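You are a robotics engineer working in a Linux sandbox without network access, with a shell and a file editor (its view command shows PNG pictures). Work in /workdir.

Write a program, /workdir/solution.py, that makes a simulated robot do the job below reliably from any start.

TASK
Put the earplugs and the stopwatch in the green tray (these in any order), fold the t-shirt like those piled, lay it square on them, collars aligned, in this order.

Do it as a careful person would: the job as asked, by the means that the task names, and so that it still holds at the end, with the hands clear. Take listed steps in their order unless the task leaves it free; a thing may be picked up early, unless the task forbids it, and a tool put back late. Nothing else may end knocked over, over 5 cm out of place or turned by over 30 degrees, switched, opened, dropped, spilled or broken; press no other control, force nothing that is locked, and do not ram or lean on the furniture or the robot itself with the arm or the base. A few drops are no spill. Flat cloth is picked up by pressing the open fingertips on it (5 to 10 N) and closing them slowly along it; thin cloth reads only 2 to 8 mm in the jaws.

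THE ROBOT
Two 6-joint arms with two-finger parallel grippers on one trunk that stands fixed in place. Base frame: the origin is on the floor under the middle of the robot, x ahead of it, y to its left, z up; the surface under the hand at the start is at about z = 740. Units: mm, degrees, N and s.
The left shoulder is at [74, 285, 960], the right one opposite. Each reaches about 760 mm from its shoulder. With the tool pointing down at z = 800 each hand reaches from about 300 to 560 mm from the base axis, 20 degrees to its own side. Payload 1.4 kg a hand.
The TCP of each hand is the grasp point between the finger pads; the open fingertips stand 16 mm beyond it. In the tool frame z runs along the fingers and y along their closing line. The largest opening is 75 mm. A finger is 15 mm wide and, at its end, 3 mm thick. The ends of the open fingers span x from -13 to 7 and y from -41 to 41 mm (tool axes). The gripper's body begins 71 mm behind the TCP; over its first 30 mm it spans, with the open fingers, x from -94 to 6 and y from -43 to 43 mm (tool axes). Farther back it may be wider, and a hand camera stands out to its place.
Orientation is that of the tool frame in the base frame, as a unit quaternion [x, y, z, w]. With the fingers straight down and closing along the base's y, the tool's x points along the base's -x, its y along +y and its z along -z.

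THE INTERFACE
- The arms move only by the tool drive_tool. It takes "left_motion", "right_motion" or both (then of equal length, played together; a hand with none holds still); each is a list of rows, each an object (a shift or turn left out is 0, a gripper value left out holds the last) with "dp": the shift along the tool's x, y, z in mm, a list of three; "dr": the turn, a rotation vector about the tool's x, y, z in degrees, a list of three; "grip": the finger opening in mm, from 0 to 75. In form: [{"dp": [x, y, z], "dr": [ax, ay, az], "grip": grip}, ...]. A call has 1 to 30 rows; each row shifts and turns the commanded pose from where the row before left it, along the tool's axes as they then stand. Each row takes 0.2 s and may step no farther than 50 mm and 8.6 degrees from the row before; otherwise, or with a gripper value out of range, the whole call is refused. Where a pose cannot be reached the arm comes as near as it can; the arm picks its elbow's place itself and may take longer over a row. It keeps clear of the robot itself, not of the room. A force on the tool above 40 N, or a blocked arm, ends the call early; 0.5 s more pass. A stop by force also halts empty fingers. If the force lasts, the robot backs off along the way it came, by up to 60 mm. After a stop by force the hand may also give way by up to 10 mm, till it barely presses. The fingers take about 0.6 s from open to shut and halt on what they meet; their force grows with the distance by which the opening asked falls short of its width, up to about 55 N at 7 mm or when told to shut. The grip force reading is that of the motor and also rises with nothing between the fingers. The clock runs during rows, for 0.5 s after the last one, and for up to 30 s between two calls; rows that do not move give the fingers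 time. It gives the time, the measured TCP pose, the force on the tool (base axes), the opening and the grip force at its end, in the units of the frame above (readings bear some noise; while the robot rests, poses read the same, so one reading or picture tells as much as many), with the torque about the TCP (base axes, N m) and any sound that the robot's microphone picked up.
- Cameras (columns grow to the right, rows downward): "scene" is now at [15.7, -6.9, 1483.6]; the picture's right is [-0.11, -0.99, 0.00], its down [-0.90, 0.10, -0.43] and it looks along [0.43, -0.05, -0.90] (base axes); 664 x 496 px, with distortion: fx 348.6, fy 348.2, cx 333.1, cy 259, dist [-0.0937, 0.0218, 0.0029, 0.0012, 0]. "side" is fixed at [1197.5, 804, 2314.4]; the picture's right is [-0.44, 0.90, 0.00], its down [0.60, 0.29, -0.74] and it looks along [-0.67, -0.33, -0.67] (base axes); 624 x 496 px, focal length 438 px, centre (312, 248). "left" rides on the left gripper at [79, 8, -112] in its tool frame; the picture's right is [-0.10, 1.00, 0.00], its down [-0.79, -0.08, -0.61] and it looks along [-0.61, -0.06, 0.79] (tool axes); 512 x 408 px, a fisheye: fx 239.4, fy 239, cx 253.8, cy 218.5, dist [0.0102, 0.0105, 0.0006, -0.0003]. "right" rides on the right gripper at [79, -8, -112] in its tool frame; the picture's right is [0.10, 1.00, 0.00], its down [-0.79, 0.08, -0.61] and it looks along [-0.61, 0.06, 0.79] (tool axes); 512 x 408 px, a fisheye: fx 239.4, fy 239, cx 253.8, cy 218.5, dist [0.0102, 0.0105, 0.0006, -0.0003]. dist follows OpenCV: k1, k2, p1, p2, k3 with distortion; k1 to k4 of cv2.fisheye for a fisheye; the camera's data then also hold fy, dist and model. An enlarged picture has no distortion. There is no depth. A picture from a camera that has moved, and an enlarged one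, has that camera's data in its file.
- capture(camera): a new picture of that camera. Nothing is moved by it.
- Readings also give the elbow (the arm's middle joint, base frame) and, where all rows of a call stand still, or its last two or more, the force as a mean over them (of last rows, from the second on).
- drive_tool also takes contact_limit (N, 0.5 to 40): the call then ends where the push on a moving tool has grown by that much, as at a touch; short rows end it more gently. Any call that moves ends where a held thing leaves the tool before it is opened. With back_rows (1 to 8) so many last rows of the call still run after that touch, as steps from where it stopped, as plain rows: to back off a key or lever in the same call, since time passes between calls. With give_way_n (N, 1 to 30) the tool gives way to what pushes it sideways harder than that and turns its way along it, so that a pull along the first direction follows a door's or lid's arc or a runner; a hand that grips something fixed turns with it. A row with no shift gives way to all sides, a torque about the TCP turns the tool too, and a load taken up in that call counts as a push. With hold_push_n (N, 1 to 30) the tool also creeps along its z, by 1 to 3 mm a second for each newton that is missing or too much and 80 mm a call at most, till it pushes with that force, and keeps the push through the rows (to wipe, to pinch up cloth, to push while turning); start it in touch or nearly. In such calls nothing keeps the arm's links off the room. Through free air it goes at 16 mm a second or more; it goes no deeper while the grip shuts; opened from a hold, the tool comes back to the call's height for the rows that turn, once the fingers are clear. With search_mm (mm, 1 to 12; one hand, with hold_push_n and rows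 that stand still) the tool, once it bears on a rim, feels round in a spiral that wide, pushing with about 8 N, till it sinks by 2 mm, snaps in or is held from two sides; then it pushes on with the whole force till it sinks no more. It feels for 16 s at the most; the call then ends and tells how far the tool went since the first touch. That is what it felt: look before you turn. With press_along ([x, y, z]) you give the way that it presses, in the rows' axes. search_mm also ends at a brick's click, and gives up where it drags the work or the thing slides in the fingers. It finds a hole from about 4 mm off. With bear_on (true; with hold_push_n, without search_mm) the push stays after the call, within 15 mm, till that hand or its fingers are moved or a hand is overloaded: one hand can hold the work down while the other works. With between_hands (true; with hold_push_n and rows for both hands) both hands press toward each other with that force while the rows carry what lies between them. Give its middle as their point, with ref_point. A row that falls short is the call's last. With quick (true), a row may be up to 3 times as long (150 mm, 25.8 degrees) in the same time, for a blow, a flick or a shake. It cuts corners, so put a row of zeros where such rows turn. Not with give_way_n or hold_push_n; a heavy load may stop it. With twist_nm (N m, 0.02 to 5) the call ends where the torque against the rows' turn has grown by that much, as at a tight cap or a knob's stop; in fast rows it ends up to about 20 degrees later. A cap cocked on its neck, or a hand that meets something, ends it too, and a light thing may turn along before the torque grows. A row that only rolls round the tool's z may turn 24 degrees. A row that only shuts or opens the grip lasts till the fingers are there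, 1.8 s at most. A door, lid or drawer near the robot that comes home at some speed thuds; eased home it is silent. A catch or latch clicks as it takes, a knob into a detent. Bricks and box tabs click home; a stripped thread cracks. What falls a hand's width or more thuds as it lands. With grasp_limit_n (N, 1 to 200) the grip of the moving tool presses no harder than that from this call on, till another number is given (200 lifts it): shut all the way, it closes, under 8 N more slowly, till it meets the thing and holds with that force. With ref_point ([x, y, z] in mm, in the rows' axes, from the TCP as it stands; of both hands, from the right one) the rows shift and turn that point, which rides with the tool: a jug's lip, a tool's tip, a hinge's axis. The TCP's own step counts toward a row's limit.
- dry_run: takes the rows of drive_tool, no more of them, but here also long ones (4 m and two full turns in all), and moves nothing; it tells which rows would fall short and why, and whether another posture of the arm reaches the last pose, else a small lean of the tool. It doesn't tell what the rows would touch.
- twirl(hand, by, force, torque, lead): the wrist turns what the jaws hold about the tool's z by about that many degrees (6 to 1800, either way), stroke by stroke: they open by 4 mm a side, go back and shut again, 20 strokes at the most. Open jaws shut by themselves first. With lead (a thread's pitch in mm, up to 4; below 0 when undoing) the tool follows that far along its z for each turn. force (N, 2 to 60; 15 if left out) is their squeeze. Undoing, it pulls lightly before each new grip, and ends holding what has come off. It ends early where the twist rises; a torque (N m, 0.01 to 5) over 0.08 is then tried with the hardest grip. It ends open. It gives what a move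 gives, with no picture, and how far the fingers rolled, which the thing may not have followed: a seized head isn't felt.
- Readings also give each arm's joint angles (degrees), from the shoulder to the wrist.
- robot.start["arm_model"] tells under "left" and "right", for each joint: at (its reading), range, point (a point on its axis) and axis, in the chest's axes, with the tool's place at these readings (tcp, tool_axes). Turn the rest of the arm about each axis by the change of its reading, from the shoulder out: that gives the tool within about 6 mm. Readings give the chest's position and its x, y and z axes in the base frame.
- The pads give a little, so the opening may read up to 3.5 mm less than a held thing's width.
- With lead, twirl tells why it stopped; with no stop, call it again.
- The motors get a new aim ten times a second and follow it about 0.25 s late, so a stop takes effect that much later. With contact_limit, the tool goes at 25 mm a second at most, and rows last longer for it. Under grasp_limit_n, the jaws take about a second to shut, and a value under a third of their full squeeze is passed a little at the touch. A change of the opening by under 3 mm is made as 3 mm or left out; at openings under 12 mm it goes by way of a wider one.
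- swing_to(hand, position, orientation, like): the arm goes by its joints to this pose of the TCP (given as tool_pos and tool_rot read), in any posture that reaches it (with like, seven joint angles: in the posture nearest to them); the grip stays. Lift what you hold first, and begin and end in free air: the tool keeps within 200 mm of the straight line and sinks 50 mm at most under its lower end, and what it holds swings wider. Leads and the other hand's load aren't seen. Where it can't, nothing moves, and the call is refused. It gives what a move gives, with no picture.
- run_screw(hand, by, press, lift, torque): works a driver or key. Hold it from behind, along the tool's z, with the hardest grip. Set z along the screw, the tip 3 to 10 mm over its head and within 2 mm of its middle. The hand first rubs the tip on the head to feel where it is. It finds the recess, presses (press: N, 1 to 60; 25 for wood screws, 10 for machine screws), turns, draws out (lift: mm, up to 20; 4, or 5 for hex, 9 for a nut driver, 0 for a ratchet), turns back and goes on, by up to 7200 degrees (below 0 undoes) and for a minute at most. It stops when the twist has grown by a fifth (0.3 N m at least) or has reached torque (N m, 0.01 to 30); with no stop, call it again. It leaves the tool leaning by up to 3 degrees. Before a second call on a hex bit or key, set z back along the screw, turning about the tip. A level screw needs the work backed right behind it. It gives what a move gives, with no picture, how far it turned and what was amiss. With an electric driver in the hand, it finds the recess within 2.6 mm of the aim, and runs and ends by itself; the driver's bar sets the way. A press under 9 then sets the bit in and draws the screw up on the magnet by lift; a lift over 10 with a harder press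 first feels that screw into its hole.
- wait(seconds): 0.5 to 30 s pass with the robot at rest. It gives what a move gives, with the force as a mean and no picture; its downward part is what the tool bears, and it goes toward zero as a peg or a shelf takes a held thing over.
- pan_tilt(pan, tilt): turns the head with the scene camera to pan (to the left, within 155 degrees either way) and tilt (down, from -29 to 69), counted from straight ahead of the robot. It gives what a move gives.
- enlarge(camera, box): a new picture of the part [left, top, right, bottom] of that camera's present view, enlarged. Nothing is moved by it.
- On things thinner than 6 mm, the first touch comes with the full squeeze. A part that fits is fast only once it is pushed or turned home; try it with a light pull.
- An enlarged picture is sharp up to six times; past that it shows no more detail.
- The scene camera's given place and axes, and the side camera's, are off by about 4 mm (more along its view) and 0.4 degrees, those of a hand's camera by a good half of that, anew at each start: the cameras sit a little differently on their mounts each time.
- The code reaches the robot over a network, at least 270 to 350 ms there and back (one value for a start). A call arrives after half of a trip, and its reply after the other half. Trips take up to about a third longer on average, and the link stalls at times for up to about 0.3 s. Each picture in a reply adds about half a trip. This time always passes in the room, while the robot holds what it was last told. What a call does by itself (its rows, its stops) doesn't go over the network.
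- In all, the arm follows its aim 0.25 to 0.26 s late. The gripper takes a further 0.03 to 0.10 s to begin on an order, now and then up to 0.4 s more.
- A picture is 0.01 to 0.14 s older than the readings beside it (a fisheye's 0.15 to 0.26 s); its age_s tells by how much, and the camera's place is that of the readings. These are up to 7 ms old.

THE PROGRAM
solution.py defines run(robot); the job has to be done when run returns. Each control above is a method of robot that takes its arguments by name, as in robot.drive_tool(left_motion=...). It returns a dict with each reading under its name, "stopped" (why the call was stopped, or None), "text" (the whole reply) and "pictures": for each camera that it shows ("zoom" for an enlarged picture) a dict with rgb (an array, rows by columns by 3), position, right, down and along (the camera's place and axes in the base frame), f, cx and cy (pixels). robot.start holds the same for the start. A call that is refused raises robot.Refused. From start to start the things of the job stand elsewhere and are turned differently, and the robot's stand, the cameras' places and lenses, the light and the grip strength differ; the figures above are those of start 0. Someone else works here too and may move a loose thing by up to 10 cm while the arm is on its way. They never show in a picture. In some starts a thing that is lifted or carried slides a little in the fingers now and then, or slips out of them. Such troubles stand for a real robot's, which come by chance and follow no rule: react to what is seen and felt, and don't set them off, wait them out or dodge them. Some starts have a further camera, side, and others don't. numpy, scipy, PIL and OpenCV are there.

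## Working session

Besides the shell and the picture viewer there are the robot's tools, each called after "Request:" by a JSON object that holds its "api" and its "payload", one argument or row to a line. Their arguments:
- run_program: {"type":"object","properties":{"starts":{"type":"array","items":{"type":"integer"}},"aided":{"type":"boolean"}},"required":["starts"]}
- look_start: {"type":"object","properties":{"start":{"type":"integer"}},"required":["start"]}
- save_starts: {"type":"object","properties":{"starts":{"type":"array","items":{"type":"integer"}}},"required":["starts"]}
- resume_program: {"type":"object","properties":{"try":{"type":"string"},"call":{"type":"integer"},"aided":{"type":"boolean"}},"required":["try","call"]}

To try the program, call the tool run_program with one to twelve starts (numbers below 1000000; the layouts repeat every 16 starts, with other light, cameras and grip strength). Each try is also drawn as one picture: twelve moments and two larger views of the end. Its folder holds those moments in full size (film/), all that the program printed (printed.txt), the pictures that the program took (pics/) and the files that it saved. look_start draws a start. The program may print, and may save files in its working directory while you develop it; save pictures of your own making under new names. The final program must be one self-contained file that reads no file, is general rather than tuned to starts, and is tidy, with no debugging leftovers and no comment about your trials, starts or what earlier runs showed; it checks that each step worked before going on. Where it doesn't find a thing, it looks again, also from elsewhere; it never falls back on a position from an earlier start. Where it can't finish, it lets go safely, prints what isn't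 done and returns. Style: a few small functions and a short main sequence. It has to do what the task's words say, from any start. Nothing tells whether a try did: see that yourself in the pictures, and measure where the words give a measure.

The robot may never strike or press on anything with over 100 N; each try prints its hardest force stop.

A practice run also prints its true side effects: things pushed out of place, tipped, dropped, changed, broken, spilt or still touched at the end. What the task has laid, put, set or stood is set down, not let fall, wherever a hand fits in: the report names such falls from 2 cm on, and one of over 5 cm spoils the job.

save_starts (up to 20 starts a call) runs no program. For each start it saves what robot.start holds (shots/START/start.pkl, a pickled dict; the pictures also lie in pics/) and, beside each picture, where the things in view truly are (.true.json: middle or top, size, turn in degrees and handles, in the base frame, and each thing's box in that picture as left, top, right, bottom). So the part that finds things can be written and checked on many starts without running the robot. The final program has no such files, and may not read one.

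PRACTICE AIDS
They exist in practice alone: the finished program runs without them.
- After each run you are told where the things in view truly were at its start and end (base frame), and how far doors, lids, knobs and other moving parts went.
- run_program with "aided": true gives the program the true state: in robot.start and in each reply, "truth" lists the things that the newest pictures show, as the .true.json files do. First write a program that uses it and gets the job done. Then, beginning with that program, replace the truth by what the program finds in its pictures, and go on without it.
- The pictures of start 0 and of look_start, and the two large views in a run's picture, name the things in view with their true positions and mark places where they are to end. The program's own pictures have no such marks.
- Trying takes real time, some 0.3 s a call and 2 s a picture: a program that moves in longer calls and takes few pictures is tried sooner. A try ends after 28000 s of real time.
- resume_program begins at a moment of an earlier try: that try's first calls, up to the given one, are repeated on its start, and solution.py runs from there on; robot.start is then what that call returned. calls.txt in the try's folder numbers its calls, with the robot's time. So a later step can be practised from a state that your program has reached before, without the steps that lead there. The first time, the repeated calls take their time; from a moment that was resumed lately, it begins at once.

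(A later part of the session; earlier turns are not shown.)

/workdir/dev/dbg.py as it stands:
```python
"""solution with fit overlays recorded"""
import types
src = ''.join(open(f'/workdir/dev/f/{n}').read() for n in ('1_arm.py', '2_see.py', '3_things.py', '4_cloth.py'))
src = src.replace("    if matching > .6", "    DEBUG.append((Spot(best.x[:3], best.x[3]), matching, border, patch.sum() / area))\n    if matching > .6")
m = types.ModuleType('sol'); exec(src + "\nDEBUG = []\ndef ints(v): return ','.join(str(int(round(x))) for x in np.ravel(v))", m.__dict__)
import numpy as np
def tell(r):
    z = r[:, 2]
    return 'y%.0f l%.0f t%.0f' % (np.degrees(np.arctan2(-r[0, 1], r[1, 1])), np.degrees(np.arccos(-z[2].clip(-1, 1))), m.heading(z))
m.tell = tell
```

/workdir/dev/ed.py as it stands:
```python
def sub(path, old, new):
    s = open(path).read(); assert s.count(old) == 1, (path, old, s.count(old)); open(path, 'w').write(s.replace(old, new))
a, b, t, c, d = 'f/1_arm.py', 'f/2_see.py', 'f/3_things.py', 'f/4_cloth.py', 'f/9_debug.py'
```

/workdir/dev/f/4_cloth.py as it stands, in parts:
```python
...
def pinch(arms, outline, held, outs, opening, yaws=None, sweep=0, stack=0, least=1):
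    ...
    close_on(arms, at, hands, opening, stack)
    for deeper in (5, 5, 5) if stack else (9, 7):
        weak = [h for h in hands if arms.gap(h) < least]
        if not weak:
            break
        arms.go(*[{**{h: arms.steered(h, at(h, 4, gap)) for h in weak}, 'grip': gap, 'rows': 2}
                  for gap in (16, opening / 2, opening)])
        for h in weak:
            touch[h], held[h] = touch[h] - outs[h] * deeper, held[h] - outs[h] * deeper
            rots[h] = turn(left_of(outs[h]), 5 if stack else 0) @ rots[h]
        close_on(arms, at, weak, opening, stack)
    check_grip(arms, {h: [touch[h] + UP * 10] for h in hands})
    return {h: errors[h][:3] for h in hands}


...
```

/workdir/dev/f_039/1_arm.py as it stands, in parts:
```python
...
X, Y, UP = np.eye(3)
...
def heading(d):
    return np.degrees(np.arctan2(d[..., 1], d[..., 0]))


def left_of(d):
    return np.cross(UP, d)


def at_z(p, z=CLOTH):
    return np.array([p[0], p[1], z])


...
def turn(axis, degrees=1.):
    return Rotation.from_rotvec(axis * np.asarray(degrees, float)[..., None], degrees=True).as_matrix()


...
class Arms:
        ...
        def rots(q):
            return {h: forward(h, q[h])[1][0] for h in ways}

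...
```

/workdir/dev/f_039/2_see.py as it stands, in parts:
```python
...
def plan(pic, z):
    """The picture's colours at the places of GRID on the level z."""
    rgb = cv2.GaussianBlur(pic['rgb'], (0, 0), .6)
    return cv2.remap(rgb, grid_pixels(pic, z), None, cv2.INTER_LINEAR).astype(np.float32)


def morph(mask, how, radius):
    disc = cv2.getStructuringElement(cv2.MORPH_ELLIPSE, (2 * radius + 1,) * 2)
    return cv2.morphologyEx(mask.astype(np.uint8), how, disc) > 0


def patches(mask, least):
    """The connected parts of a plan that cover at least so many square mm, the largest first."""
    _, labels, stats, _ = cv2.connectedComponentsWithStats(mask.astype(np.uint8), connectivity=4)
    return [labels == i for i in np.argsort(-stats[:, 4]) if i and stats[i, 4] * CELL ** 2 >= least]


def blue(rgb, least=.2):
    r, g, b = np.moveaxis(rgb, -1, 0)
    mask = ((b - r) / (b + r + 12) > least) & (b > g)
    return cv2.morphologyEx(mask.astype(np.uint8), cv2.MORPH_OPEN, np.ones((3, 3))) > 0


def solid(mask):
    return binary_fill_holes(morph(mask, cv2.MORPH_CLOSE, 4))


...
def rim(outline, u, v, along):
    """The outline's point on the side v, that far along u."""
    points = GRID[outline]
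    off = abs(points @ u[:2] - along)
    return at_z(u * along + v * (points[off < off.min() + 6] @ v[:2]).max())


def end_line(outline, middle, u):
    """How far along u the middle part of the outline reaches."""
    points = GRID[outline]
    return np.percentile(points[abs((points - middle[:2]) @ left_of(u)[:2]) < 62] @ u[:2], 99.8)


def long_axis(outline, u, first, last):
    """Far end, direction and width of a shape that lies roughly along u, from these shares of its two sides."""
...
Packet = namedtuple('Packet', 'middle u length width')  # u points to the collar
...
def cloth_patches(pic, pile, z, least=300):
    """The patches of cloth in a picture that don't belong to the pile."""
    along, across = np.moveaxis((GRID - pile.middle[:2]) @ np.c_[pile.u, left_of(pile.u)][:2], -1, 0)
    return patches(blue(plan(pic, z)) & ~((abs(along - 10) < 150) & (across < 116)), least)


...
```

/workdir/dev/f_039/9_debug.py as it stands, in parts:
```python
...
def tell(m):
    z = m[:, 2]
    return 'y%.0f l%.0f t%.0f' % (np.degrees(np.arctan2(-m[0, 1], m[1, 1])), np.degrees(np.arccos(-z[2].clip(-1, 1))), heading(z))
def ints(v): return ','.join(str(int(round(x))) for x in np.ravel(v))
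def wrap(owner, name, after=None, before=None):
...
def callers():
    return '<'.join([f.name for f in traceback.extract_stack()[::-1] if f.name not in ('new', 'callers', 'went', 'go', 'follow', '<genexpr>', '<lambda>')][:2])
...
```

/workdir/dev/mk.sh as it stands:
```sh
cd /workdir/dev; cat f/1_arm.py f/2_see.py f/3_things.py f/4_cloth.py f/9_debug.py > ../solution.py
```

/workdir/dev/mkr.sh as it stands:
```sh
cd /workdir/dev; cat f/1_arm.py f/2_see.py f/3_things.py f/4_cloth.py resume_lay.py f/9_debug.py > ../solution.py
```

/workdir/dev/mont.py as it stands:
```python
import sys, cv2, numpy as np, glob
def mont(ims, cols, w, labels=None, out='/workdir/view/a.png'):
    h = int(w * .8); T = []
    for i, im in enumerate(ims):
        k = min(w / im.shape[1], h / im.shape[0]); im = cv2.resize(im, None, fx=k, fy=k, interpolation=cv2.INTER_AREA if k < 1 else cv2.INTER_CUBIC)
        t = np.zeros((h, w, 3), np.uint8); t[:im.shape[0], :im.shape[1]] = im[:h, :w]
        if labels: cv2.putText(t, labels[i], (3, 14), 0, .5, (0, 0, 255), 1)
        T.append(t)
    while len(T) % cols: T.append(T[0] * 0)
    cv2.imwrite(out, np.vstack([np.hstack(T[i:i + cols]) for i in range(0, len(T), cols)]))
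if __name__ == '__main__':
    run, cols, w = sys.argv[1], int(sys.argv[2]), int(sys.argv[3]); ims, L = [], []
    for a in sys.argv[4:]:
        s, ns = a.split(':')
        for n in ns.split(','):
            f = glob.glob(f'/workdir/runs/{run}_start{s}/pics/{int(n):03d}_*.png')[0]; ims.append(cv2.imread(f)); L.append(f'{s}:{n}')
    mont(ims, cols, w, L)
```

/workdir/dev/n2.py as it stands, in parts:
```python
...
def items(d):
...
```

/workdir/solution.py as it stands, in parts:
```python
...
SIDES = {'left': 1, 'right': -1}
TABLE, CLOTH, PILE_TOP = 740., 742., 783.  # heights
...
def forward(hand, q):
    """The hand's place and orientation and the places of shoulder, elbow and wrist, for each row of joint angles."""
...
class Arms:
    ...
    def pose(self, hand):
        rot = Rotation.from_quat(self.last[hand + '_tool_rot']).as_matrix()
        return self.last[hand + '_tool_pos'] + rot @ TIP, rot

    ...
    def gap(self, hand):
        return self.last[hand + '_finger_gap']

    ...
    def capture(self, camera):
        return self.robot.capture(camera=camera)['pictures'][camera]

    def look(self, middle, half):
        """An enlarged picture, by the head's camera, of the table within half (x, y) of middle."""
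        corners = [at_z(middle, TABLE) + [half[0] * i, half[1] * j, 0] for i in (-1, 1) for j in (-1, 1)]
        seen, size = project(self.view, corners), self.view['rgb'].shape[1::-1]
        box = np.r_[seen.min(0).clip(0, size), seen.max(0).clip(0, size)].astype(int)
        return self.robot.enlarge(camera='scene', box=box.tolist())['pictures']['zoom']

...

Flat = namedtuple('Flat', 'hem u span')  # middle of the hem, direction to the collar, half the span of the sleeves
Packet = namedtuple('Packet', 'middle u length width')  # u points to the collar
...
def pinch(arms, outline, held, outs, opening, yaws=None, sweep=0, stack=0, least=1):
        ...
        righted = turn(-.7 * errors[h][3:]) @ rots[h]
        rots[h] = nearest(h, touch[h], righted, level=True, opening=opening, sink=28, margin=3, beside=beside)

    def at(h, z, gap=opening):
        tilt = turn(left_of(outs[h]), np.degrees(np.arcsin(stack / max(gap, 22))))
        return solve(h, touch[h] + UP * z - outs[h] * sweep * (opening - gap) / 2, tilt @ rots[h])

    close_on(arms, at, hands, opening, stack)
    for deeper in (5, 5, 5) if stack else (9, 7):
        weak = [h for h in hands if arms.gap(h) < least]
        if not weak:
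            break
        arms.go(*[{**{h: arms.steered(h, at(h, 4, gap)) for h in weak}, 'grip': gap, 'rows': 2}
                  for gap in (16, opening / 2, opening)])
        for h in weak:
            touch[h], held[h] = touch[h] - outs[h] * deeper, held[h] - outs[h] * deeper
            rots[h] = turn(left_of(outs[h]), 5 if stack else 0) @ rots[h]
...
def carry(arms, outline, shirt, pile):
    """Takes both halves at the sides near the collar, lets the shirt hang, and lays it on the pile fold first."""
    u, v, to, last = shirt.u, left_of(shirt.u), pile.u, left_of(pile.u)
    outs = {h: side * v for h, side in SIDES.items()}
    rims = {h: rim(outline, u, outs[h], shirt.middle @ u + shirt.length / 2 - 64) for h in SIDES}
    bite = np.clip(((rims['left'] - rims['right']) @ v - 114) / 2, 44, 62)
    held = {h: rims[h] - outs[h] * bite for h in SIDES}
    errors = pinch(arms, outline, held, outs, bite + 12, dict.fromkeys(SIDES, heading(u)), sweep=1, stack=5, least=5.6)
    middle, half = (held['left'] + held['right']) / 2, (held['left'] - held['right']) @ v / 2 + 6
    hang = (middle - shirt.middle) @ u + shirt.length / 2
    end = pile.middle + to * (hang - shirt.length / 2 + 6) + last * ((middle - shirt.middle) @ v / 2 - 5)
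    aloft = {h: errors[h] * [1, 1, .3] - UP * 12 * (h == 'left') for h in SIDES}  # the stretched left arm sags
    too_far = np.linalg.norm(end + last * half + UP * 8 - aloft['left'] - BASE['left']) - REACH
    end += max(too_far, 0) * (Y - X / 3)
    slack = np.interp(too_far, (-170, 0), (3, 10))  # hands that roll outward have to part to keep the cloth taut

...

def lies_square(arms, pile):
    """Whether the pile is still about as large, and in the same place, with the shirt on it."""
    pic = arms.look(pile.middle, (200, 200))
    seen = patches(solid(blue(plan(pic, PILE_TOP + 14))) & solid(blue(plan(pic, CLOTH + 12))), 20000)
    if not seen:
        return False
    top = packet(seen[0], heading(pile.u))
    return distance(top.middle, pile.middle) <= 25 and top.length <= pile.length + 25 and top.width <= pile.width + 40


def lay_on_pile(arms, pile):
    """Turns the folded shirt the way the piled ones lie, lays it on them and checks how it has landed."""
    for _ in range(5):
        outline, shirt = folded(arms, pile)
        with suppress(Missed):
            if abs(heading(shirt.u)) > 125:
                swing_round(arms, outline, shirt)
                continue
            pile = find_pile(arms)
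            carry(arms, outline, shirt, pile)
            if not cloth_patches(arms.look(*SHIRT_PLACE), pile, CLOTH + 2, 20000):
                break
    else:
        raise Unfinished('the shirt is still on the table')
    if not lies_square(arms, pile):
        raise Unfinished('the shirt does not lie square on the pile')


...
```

```bash
cd /workdir/dev; cat > o1.py <<'E'
import sys, glob, json, cv2, numpy as np
from dbg import m
def load(f):
    p = {k: (np.array(v) if isinstance(v, list) else v) for k, v in json.load(open(f[:-3] + 'json')).items()}
    p['rgb'] = cv2.imread(f)[..., ::-1].copy(); return p
def pics(d):
    F = sorted(glob.glob(d + '/pics/*.png')); K = [f.split('_')[-1][:-4] for f in F]
    pairs = [i for i in range(4, len(K) - 1) if K[i] == 'left' and K[i + 1] == 'right']
    return F, K, pairs
if __name__ == '__main__':
  for run in sys.argv[1:]:
    for d in sorted(glob.glob(f'/workdir/runs/{run}_start*'), key=lambda d: int(d.split('start')[-1])):
        try:
            F, K, pairs = pics(d); c, k = pairs[-2], pairs[-1]
            pp = load(F[k - 1]); o = m.solid(m.patches(m.blue(m.plan(pp, 768)), 25000)[0]); e, u, w = m.long_axis(o, m.X, .15, .8)
            pile = m.Packet(m.at_z(e - u * 118 + m.left_of(u) * 4, 783), u, 243, w)
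            strip = m.solid(m.cloth_patches(load(F[c - 1]), pile, 744, 25000)[0]); top, u, sw = m.long_axis(strip, m.X, .1, .88); v = m.left_of(u)
            out = []
            for j in (2, 3):
                seen = np.any(m.cloth_patches(load(F[c + j]), pile, 744), 0); hem = -m.end_line(seen, top, -u)
                s = [m.rim(seen, u, side * v, hem + 40) @ v - top @ v for side in (1, -1)]; out.append((hem, *s))
            o = m.solid(m.cloth_patches(load(F[c + 4]), pile, 753, 20000)[0]); end = -m.end_line(o, top, -u)
            s = [m.rim(o, u, side * v, end + 64) @ v - top @ v for side in (1, -1)]
            f = [m.rim(o, u, side * v, end + 190) @ v - top @ v for side in (1, -1)]
            print(run, d.split('start')[-1], 'u%3.0f' % m.heading(u), 'hem1 %-14s hem2 %-14s top %-14s fold %-10s' % (m.ints(out[0]), m.ints(out[1]), m.ints([end, *s]), m.ints(f)), 'off %3.0f along %3.0f' % (np.mean(s) - np.mean(out[1][1:]), end - out[1][0]))
        except Exception as ex: print(d, repr(ex))
E
python o1.py 033 034 039 040
```

```text
033 55 u  1 hem1 307,78,-118    hem2 299,86,-115    top 287,87,-130    fold 77,-124    off  -7 along -12
033 75 u  4 hem1 280,94,-106    hem2 275,96,-106    top 258,97,-120    fold 91,-111    off  -7 along -17
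033 84 u  1 hem1 348,100,-120   hem2 347,101,-120   top 322,100,-124   fold 96,-116    off  -3 along -25
033 86 u  3 hem1 307,126,-79    hem2 288,131,-78    top 275,126,-98    fold 101,-107   off -13 along -13
033 88 u  4 hem1 298,79,-116    hem2 293,77,-117    top 288,80,-135    fold 83,-118    off  -8 along  -5
033 89 u  1 hem1 330,119,-77    hem2 314,116,-87    top 303,129,-86    fold 133,-69    off   7 along -10
033 90 u  2 hem1 310,131,-79    hem2 301,135,-82    top 290,130,-99    fold 119,-89    off -11 along -11
033 92 u  3 hem1 332,91,-114    hem2 305,101,-120   top 276,104,-126   fold 100,-115   off  -1 along -29
033 93 u  1 hem1 332,70,-141    hem2 326,72,-141    top 315,75,-146    fold 66,-145    off  -1 along -11
033 96 u  1 hem1 332,98,-120    hem2 331,99,-121    top 319,102,-132   fold 98,-122    off  -4 along -11
033 100 u  1 hem1 325,80,-118    hem2 319,82,-120    top 295,82,-124    fold 82,-124    off  -2 along -24
033 106 u  2 hem1 309,140,-79    hem2 304,143,-79    top 284,137,-102   fold 120,-97    off -14 along -20
034 110 u -1 hem1 303,70,-150    hem2 292,69,-152    top 286,92,-147    fold 92,-129    off  14 along  -6
034 111 u  1 hem1 330,97,-119    hem2 324,99,-122    top 292,99,-131    fold 98,-117    off  -4 along -32
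034 112 u  1 hem1 340,82,-125    hem2 336,87,-125    top 319,94,-136    fold 85,-125    off  -2 along -17
034 113 u  0 hem1 308,115,-94    hem2 304,115,-95    top 277,104,-115   fold 96,-105    off -15 along -27
034 114 u  2 hem1 309,66,-139    hem2 304,67,-137    top 299,70,-145    fold 64,-139    off  -3 along  -5
034 115 u  4 hem1 300,105,-100   hem2 284,111,-96    top 276,107,-121   fold 87,-126    off -15 along  -8
034 116 u  4 hem1 327,82,-97     hem2 323,82,-103    top 307,88,-112    fold 80,-111    off  -2 along -16
/workdir/runs/034_start117 IndexError('list index out of range')
034 118 u  3 hem1 316,119,-87    hem2 307,123,-88    top 293,119,-106   fold 103,-102   off -11 along -15
034 119 u -1 hem1 311,58,-161    hem2 309,63,-161    top 303,81,-156    fold 73,-142    off  12 along  -6
034 120 u  1 hem1 329,108,-88    hem2 321,111,-91    top 317,107,-107   fold 106,-95    off -10 along  -3
034 121 u  1 hem1 340,115,-94    hem2 327,115,-99    top 301,121,-107   fold 120,-90    off  -1 along -27
039 122 u -1 hem1 303,116,-56    hem2 289,115,-60    top 285,126,-84    fold 120,-79    off  -7 along  -4
039 123 u  2 hem1 321,127,-82    hem2 316,130,-82    top 297,125,-92    fold 109,-93    off  -8 along -19
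039 124 u  0 hem1 329,88,-122    hem2 319,90,-123    top 310,93,-128    fold 92,-117    off  -1 along  -9
039 125 u  1 hem1 319,80,-136    hem2 314,86,-134    top 289,88,-139    fold 83,-135    off  -1 along -25
039 126 u -0 hem1 310,78,-145    hem2 298,81,-144    top 276,86,-146    fold 85,-131    off   2 along -22
039 127 u -0 hem1 326,111,-102   hem2 321,111,-103   top 317,108,-114   fold 105,-100   off  -7 along  -5
039 128 u  3 hem1 312,70,-134    hem2 303,75,-131    top 304,75,-149    fold 63,-147    off  -9 along   1
039 129 u  2 hem1 301,130,-90    hem2 290,127,-92    top 274,125,-105   fold 118,-95    off  -7 along -16
039 130 u -0 hem1 313,71,-154    hem2 305,74,-157    top 293,77,-151    fold 75,-140    off   5 along -12
039 131 u  5 hem1 301,120,-79    hem2 285,123,-80    top 269,128,-106   fold 106,-102   off -10 along -16
039 132 u  1 hem1 343,86,-106    hem2 331,88,-107    top 295,92,-110    fold 85,-110    off   1 along -36
039 133 u -0 hem1 327,77,-130    hem2 323,81,-133    top 301,80,-142    fold 86,-127    off  -5 along -22
040 134 u  2 hem1 315,117,-83    hem2 299,119,-86    top 278,114,-102   fold 99,-101    off -11 along -21
040 135 u  1 hem1 313,83,-141    hem2 310,89,-138    top 296,87,-150    fold 84,-134    off  -7 along -14
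040 136 u  3 hem1 297,105,-109   hem2 296,109,-112   top 280,101,-128   fold 98,-122    off -12 along -16
040 137 u  0 hem1 331,106,-86    hem2 297,99,-99     top 283,111,-104   fold 118,-84    off   4 along -14
040 138 u  3 hem1 314,125,-72    hem2 309,125,-79    top 299,125,-91    fold 115,-88    off  -6 along -10
040 139 u  4 hem1 321,123,-87    hem2 309,127,-91    top 282,128,-107   fold 115,-99    off  -8 along -26
040 140 u  1 hem1 331,77,-125    hem2 305,79,-127    top 292,91,-140    fold 79,-131    off  -1 along -13
040 141 u  3 hem1 324,66,-140    hem2 320,67,-139    top 309,81,-141    fold 76,-131    off   6 along -11
040 142 u  1 hem1 295,85,-122    hem2 289,87,-128    top 267,97,-132    fold 93,-119    off   3 along -22
040 143 u  2 hem1 320,111,-94    hem2 283,103,-109   top 254,110,-109   fold 126,-82    off   3 along -28
040 144 u -0 hem1 282,78,-124    hem2 277,81,-127    top 269,84,-132    fold 78,-134    off  -1 along  -7
040 149 u  3 hem1 322,99,-117    hem2 309,96,-123    top 265,96,-124    fold 97,-112    off  -1 along -44
```

```bash
cd /workdir/dev; cat > peek_carry.py <<'E'

def _peek(a, hands):
    for h in hands: a.capture(h)
    a.look((400, 60), (200, 260))
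def _closed(r, a, at, hands, opening, stack):
    if stack == 5:
        print('\nclosed', *[(h[0], a.gap(h), ints(a.pose(h)[0]), ints(a.pose(h)[0] - forward(h, at(h, 0, 6))[0][0]), tell(a.pose(h)[1]), ints(a.last[h + '_force'])) for h in hands], opening)
        _peek(a, SIDES)
wrap(G, 'close_on', _closed)
def _checked(r, a, ways):
    if 'carry' in callers().split('<')[0] or callers().startswith('_checked<carry'):
        print('\nlifted', *[a.gap(h) for h in SIDES]); _peek(a, SIDES)
wrap(G, 'check_grip', _checked)
E
sh mkr.sh; cat peek_carry.py >> ../solution.py; python -c "import ast;ast.parse(open('/workdir/solution.py').read())"
```

```text
(no output)
```

Request:
{"api": "resume_program", "payload": {
  "try": "040_start137",
  "call": 149
}}

```text
start 137: the program ran to its end; ended at 378 s after 37 calls; force stops 0; side effects: none; picture: runs/041_start137/film.png
truly, at the start (base frame, mm): earplugs middle [708.0, -242.0, 762.0], turned -101.0 degrees; odds tray top [505.0, 470.0, 744.0], turned 0.0 degrees; stopwatch middle [533.0, -452.0, 750.0], turned 119.0 degrees; blue t-shirt middle [444.0, 80.0, 742.0], its own corners (two of the hem, then the upper outer ends) [[191.0, -111.0, 742.0], [178.0, 253.0, 742.0], [561.0, 359.0, 743.0], [580.0, -190.0, 743.0]], the middle of its top edge [668.0, 88.0, 742.0], 100% lying open; folded blue t-shirt middle [307.0, -261.0, 771.0], turned -84.0 degrees; folded blue t-shirt middle [321.0, -264.0, 750.0], turned -87.0 degrees; plug-on coil middle [162.0, -860.0, 753.0], turned -90.0 degrees
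truly, at the end (base frame, mm): earplugs middle [470.0, 474.0, 766.0], turned -37.0 degrees; odds tray top [505.0, 470.0, 744.0], turned 0.0 degrees; stopwatch middle [534.0, 476.0, 754.0], turned 89.0 degrees; blue t-shirt middle [287.0, -253.0, 797.0], its own corners (two of the hem, then the upper outer ends) [[362.0, -170.0, 793.0], [384.0, -298.0, 790.0], [319.0, -215.0, 805.0], [320.0, -222.0, 786.0]], the middle of its top edge [403.0, -250.0, 783.0], 25% lying open; plug-on coil middle [162.0, -860.0, 753.0], turned -90.0 degrees; green tray middle [505.0, 470.0, 757.0], turned 0.0 degrees; plug-on coil middle [162.0, -915.0, 753.0], turned -82.0 degrees; folded blue t-shirt middle [307.0, -261.0, 771.0], turned -84.0 degrees; folded blue t-shirt middle [321.0, -264.0, 750.0], turned -87.0 degrees; plug-on coil middle [162.0, -973.0, 753.0], turned -96.0 degrees
pile 305,-255,6,200 
packet 342,110,-6,233,212 pile 305,-255,6,200 [l8.6 r5.0] 
closed ('l', 8.6, '401,171,754', '4,3,3', 'y-0 l20 t-137', '0,0,15') ('r', 5.0, '380,39,748', '-4,-8,-2', 'y-8 l15 t61', '-2,-3,14') 61.11029568255776

closed ('r', 6.0, '381,45,749', '-3,-7,-2', 'y-7 l21 t70', '-3,-3,13') 61.11029568255776
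 8.4 6.0 3,-3,-4 4,-1,-5 
lifted 8.2 5.0

packet 296,-253,9,227,195
```

```bash
cd /workdir/dev; ls ../runs/041_start137/pics/*.png | xargs -n1 basename | tr '\n' ' '; python - <<'E'
import glob, cv2
from mont import mont
F = sorted(glob.glob('/workdir/runs/041_start137/pics/*.png'))[-12:]
mont([cv2.imread(f) for f in F], 3, 520, [f[-14:] for f in F])
E
```

```text
185_scene.png 186_zoom.png 187_zoom.png 188_zoom.png 189_zoom.png 190_zoom.png 191_zoom.png 192_zoom.png 194_left.png 195_right.png 201_left.png 202_right.png 203_zoom.png 209_left.png 210_right.png 211_zoom.png 214_left.png 215_right.png 216_zoom.png 223_zoom.png 224_zoom.png 
```

View /workdir/view/a.png

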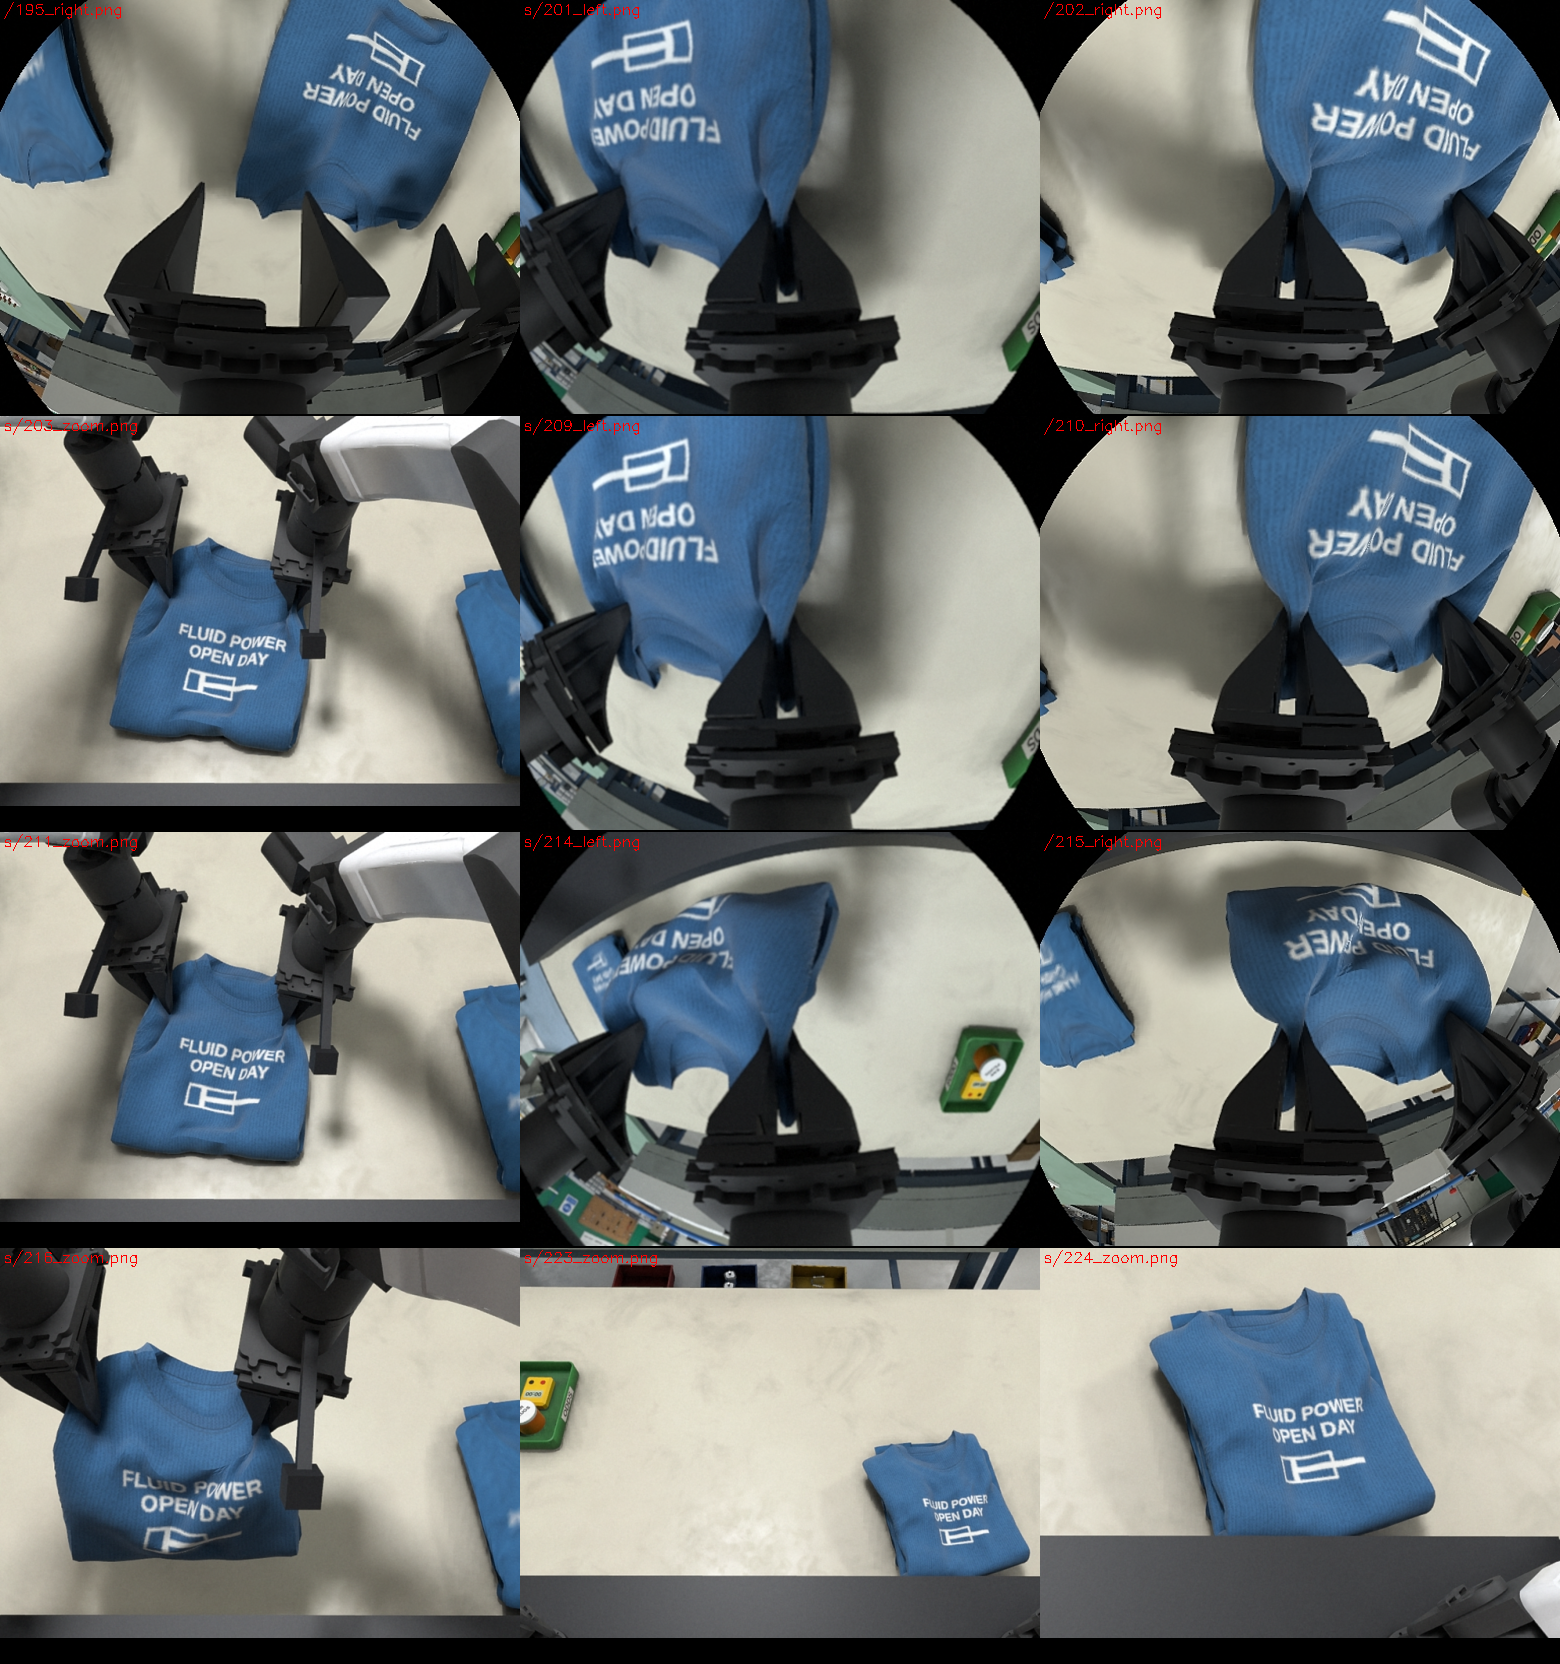

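```bash
cd /workdir/dev; cat > o2.py <<'E'
import sys, json, glob, numpy as np
from dbg import m
rows = []
for d in sorted(glob.glob('/workdir/runs/0[234]*_start*')):
    try: L = json.load(open(d + '/log.json'))
    except Exception: continue
    if int(d.split('/')[-1][:3]) < 25: continue
    for h in m.SIDES:
        E = [e for e in L if e['h'] == h]; I = [i for i, e in enumerate(E) if e['tag'].startswith('carry')]
        if len(I) == 3: rows.append((E[I[0] - 1]['gap'], *[E[i]['gap'] for i in I], h, d.split('/')[-1]))
rows.sort(key=lambda r: r[2])
for r in rows[:16]: print(r)
print(len(rows), np.percentile([r[:4] for r in rows], [5, 25, 50, 95], axis=0))
E
python o2.py
```

```text
(6.0, 5.0, 5.0, 5.0, 'right', '041_start137')
(6.5, 6.0, 5.2, 5.2, 'right', '031_start82')
(6.8, 6.5, 5.9, 5.9, 'left', '032_start108')
(7.3, 6.4, 6.2, 6.2, 'left', '025_start60')
(7.0, 6.7, 6.4, 6.4, 'left', '026_start55')
(6.7, 6.7, 6.4, 6.4, 'right', '026_start55')
(6.7, 6.4, 6.4, 6.4, 'left', '033_start88')
(6.6, 6.6, 6.5, 6.5, 'left', '032_start97')
(7.6, 6.7, 6.6, 6.5, 'left', '025_start57')
(7.5, 6.8, 6.6, 6.6, 'left', '031_start89')
(6.8, 6.6, 6.6, 6.6, 'right', '033_start89')
(7.6, 6.8, 6.8, 6.8, 'left', '026_start64')
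(7.6, 7.2, 6.8, 6.8, 'left', '027_start64')
(7.4, 7.2, 6.8, 6.8, 'left', '036_start96')
(7.8, 6.9, 6.9, 6.9, 'left', '029_start86')
(8.0, 7.0, 7.0, 7.0, 'left', '025_start55')
152 [[7.165 6.7   6.555 6.5  ]
 [8.2   7.775 7.5   7.5  ]
 [8.6   8.4   8.3   8.2  ]
 [9.545 9.4   9.4   9.2  ]]
```

```bash
cd /workdir/dev; python - <<'E'
from ed import *
sub(c, "for deeper in (5, 5, 5) if stack else (9, 7):", "for deeper in (9, 7, 5) if stack else (9, 7):")
sub(c, "least=5.6", "least=6.6")
E
sh mkr.sh; cat peek_carry.py >> ../solution.py
```

```text
(no output)
```

Request:
{"api": "resume_program", "payload": {
  "try": "040_start137",
  "call": 149
}}

```text
start 137: the program ran to its end; ended at 396 s after 50 calls; force stops 1, the hardest at 40 N; side effects: none; picture: runs/042_start137/film.png
truly, at the start (base frame, mm): earplugs middle [708.0, -242.0, 762.0], turned -101.0 degrees; odds tray top [505.0, 470.0, 744.0], turned 0.0 degrees; stopwatch middle [533.0, -452.0, 750.0], turned 119.0 degrees; blue t-shirt middle [444.0, 80.0, 742.0], its own corners (two of the hem, then the upper outer ends) [[191.0, -111.0, 742.0], [178.0, 253.0, 742.0], [561.0, 359.0, 743.0], [580.0, -190.0, 743.0]], the middle of its top edge [668.0, 88.0, 742.0], 100% lying open; folded blue t-shirt middle [307.0, -261.0, 771.0], turned -84.0 degrees; folded blue t-shirt middle [321.0, -264.0, 750.0], turned -87.0 degrees; plug-on coil middle [162.0, -860.0, 753.0], turned -90.0 degrees
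truly, at the end (base frame, mm): earplugs middle [470.0, 474.0, 766.0], turned -37.0 degrees; odds tray top [505.0, 470.0, 744.0], turned 0.0 degrees; stopwatch middle [534.0, 476.0, 754.0], turned 89.0 degrees; blue t-shirt middle [290.0, -258.0, 796.0], its own corners (two of the hem, then the upper outer ends) [[360.0, -171.0, 787.0], [393.0, -304.0, 789.0], [323.0, -218.0, 805.0], [323.0, -230.0, 785.0]], the middle of its top edge [406.0, -254.0, 783.0], 25% lying open; plug-on coil middle [162.0, -860.0, 753.0], turned -90.0 degrees; green tray middle [505.0, 470.0, 757.0], turned 0.0 degrees; plug-on coil middle [162.0, -915.0, 753.0], turned -82.0 degrees; folded blue t-shirt middle [307.0, -261.0, 771.0], turned -84.0 degrees; folded blue t-shirt middle [321.0, -264.0, 750.0], turned -87.0 degrees; plug-on coil middle [162.0, -973.0, 753.0], turned -96.0 degrees
pile 305,-255,6,200 
packet 342,110,-6,233,211 pile 305,-255,6,200 [l8.9 r5.3] 
closed ('l', 8.9, '399,170,754', '3,2,3', 'y-1 l22 t-135', '1,1,16') ('r', 5.3, '378,42,748', '-6,-5,-2', 'y-7 l16 t64', '0,-2,14') 61.11317373196955

closed ('r', 6.0, '381,48,749', '-5,-8,-1', 'y-8 l21 t71', '-2,-3,14') 61.11317373196955
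STOP close_on<pinch stopped in row 4 (right hand): the force on the tool passed its limit at 40 N (the reading  | 
closed ('r', 8.4, '387,55,751', '1,-8,0', 'y-7 l26 t70', '-1,-4,13') 61.11317373196955
 8.4 8.4 3,-3,-5 4,-1,-5 
lifted 8.4 7.9

packet 295,-256,9,224,199
```

```bash
cd /workdir/dev; python - <<'E'
import glob, cv2
from mont import mont
F = sorted(glob.glob('/workdir/runs/042_start137/pics/*.png'))[-9:]
mont([cv2.imread(f) for f in F], 3, 480, [f[-14:] for f in F])
E
```

```text
(no output)
```

View /workdir/view/a.png

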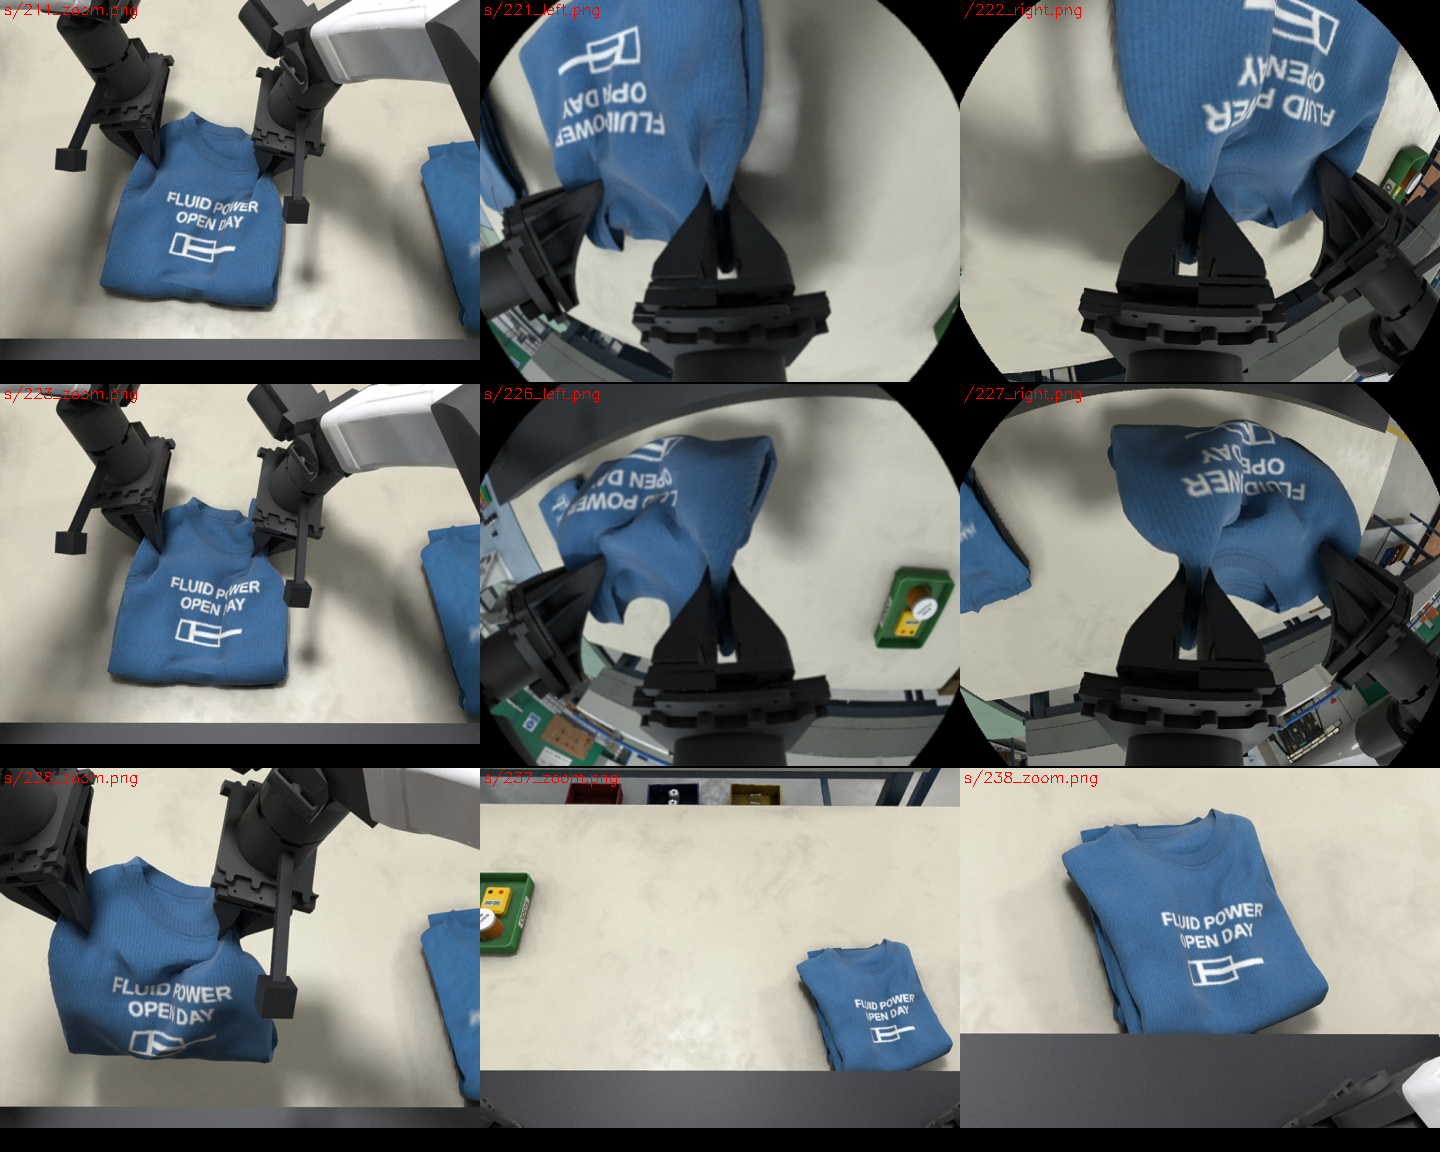

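```bash
cd /workdir/dev; python - <<'E'
from ed import *
sub(c, "for deeper in (9, 7, 5) if stack else (9, 7):", "for deeper in (13, 6, 5) if stack else (9, 7):")
sub(c, """            touch[h], held[h] = touch[h] - outs[h] * deeper, held[h] - outs[h] * deeper
            rots[h] = turn(left_of(outs[h]), 5 if stack else 0) @ rots[h]
""", """            touch[h], held[h] = touch[h] - outs[h] * deeper + UP * stack / 2, held[h] - outs[h] * deeper
            rots[h] = turn(left_of(outs[h]), stack) @ rots[h]
""")
E
cat > o3.py <<'E'
import sys, glob, cv2, numpy as np
from dbg import m
from o1 import load
rows = []
for d in sorted(glob.glob('/workdir/runs/0[234]*_start*')):
    if int(d.split('/')[-1][:3]) < 21: continue
    pic = load(sorted(glob.glob(d + '/pics/*_zoom.png'))[-1])
    if pic['f'] < 900: continue
    rgb = m.plan(pic, 797); seen = m.patches(m.solid(m.blue(rgb)) & m.solid(m.blue(m.plan(pic, 754))), 20000)
    if not seen: continue
    inner = m.morph(seen[0], cv2.MORPH_ERODE, 12) & m.morph(m.blue(rgb, .25), cv2.MORPH_ERODE, 3)
    b = cv2.GaussianBlur(rgb[..., 2], (0, 0), 1); ref = cv2.medianBlur(b.astype(np.uint8), 15).astype(float)
    out = [100 * (b < k * ref)[inner].mean() for k in (.94, .9, .85)]
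    rows.append((*np.round(out, 1), d.split('/')[-1]))
rows.sort(reverse=True)
for r in rows[:22]: print(*r)
print(len(rows), np.percentile([r[:3] for r in rows], [50, 75, 90], axis=0))
E
python o3.py
```

```text
Traceback (most recent call last):
  File "/workdir/dev/o3.py", line 7, in <module>
    pic = load(sorted(glob.glob(d + '/pics/*_zoom.png'))[-1])
               ~~~~~~~~~~~~~~~~~~~~~~~~~~~~~~~~~~~~~~~~~^^^^
IndexError: list index out of range
```

```bash
cd /workdir/dev; sed -i "s|    if int(d.split('/')\[-1\]\[:3\]) < 21: continue|    if int(d.split('/')[-1][:3]) < 21 or not glob.glob(d + '/pics/*_zoom.png'): continue|" o3.py; python o3.py
```

```text
11.8 7.6 4.4 023_start54
6.3 2.8 1.3 040_start137
3.9 1.2 0.2 033_start96
3.6 2.0 1.1 027_start64
3.6 1.8 0.8 036_start96
3.4 1.7 0.4 026_start64
3.2 1.2 0.5 025_start62
3.1 1.2 0.3 031_start85
3.0 1.4 0.7 039_start126
3.0 1.3 0.4 037_start96
3.0 0.8 0.0 039_start133
2.8 1.5 0.6 031_start87
2.8 1.4 0.7 034_start112
2.8 1.3 0.5 035_start112
2.7 0.7 0.0 025_start72
2.7 0.3 0.0 026_start56
2.6 0.5 0.0 026_start61
2.5 1.8 1.2 029_start64
2.5 0.7 0.1 029_start62
2.4 1.0 0.3 026_start76
2.3 1.1 0.5 032_start96
2.3 0.9 0.1 031_start92
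135 [[1.2  0.2  0.  ]
 [2.   0.6  0.  ]
 [2.76 1.2  0.4 ]]
```

```bash
cd /workdir/dev; python - <<'E'
from ed import *
sub(c, '''def lies_square(arms, pile):
    """Whether the pile is still about as large, and in the same place, with the shirt on it."""
    pic = arms.look(pile.middle, (200, 200))
    seen = patches(solid(blue(plan(pic, PILE_TOP + 14))) & solid(blue(plan(pic, CLOTH + 12))), 20000)
    if not seen:
        return False
''', '''def lies_square(arms, pile):
    """Whether the pile, with the shirt on it, is smooth and still about as large and in the same place."""
    pic = arms.look(pile.middle, (200, 200))
    rgb = plan(pic, PILE_TOP + 14)
    seen = patches(solid(blue(rgb)) & solid(blue(plan(pic, CLOTH + 12))), 20000)
    if not seen or creased(rgb, seen[0]) > .05:
        return False
''')
sub(c, "'the shirt does not lie square on the pile'", "'the shirt does not lie smooth and square on the pile'")
sub(b, '''Flat = namedtuple(''', '''def creased(rgb, outline):
    """The share of the plain cloth within the outline that lies in the shade of a crease."""
    plain = morph(outline, cv2.MORPH_ERODE, 12) & morph(blue(rgb), cv2.MORPH_ERODE, 3)
    light = cv2.GaussianBlur(rgb[..., 2], (0, 0), 1)
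    return (light < .94 * cv2.medianBlur(light.astype(np.uint8), 15))[plain].mean()


Flat = namedtuple(''')
E
sed -i 's|out = \[100.*|out = [100 * m.creased(rgb, seen[0])] * 3|' o3.py; python o3.py | head -6; sh mk.sh; timeout 400 python fake8.py 10 7 2>&1 | tail -8 | cut -c1-250; cat f/[1-4]*.py > ../solution.py; awk 'length>120' ../solution.py; diff final_039.py ../solution.py; cp ../solution.py final_043.py; cp -r f f_043
```

```text
14.5 14.5 14.5 023_start54
7.0 7.0 7.0 040_start137
4.4 4.4 4.4 033_start96
3.8 3.8 3.8 034_start112
3.5 3.5 3.5 035_start112
3.5 3.5 3.5 027_start64
[drop -15 tilt 1] see 0,0,0 see 0,0,0 | l earp 271,202 0,0>-12,0 gap 48 off 0,0,0 put 465,371,740 off -1,0,-12 F 0
[drop -12 tilt 0] see -4,0,2/-0 see 1,0,-1/-0 | r stop 697,-322 0,44>0,44 gap 48 off 0,0,0 put 274,209,740 off -4,-9,-19 F 0
[drop -19 tilt 2] see 1,2,3/69 see 0,0,-1/69 | l stop 271,202 -88,8>-8,8 gap 48 off 0,0,0 put 541,370,741 off -3,0,-13 F 0
[drop -14 tilt 1] sleeve 4 sleeve 4 strip 683,-12,205 collar 4 4 
packet 414,-51,179,233,211 _round 4 
packet 335,-11,-12,232,210 pile 306,-374,10,200 [l4 r4] [l4 r4] [l4 r4] [l4 r4]  4 4 0,0,1 0,0,0 
packet 305,-384,11,229,199 
T 308 cpu 52 apart 37 {'jar': array([-41.,   0.,   0.]), 'sw': array([35., -0.,  0.])}
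533a534,540
> def creased(rgb, outline):
>     """The share of the plain cloth within the outline that lies in the shade of a crease."""
>     plain = morph(outline, cv2.MORPH_ERODE, 12) & morph(blue(rgb), cv2.MORPH_ERODE, 3)
>     light = cv2.GaussianBlur(rgb[..., 2], (0, 0), 1)
>     return (light < .94 * cv2.medianBlur(light.astype(np.uint8), 15))[plain].mean()
> 
> 
882c889
<     for deeper in (5, 5, 5) if stack else (9, 7):
---
>     for deeper in (13, 6, 5) if stack else (9, 7):
889,890c896,897
<             touch[h], held[h] = touch[h] - outs[h] * deeper, held[h] - outs[h] * deeper
<             rots[h] = turn(left_of(outs[h]), 5 if stack else 0) @ rots[h]
---
>             touch[h], held[h] = touch[h] - outs[h] * deeper + UP * stack / 2, held[h] - outs[h] * deeper
>             rots[h] = turn(left_of(outs[h]), stack) @ rots[h]
1100c1107
<     errors = pinch(arms, outline, held, outs, bite + 12, dict.fromkeys(SIDES, heading(u)), sweep=1, stack=5, least=5.6)
---
>     errors = pinch(arms, outline, held, outs, bite + 12, dict.fromkeys(SIDES, heading(u)), sweep=1, stack=5, least=6.6)
1137c1144
<     """Whether the pile is still about as large, and in the same place, with the shirt on it."""
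---
>     """Whether the pile, with the shirt on it, is smooth and still about as large and in the same place."""
1139,1140c1146,1148
<     seen = patches(solid(blue(plan(pic, PILE_TOP + 14))) & solid(blue(plan(pic, CLOTH + 12))), 20000)
<     if not seen:
---
>     rgb = plan(pic, PILE_TOP + 14)
>     seen = patches(solid(blue(rgb)) & solid(blue(plan(pic, CLOTH + 12))), 20000)
>     if not seen or creased(rgb, seen[0]) > .05:
1161c1169
<         raise Unfinished('the shirt does not lie square on the pile')
---
>         raise Unfinished('the shirt does not lie smooth and square on the pile')
```

```bash
cd /workdir/dev; sed -i 's/creased(rgb, seen\[0\]) > .05:/creased(rgb, seen[0]) > .055:/' f/4_cloth.py; cat f/[1-4]*.py > ../solution.py; cp ../solution.py final_043.py; rm -r f_043; cp -r f f_043; grep -n "creased" ../solution.py
```

```text
534:def creased(rgb, outline):
1148:    if not seen or creased(rgb, seen[0]) > .055:
```

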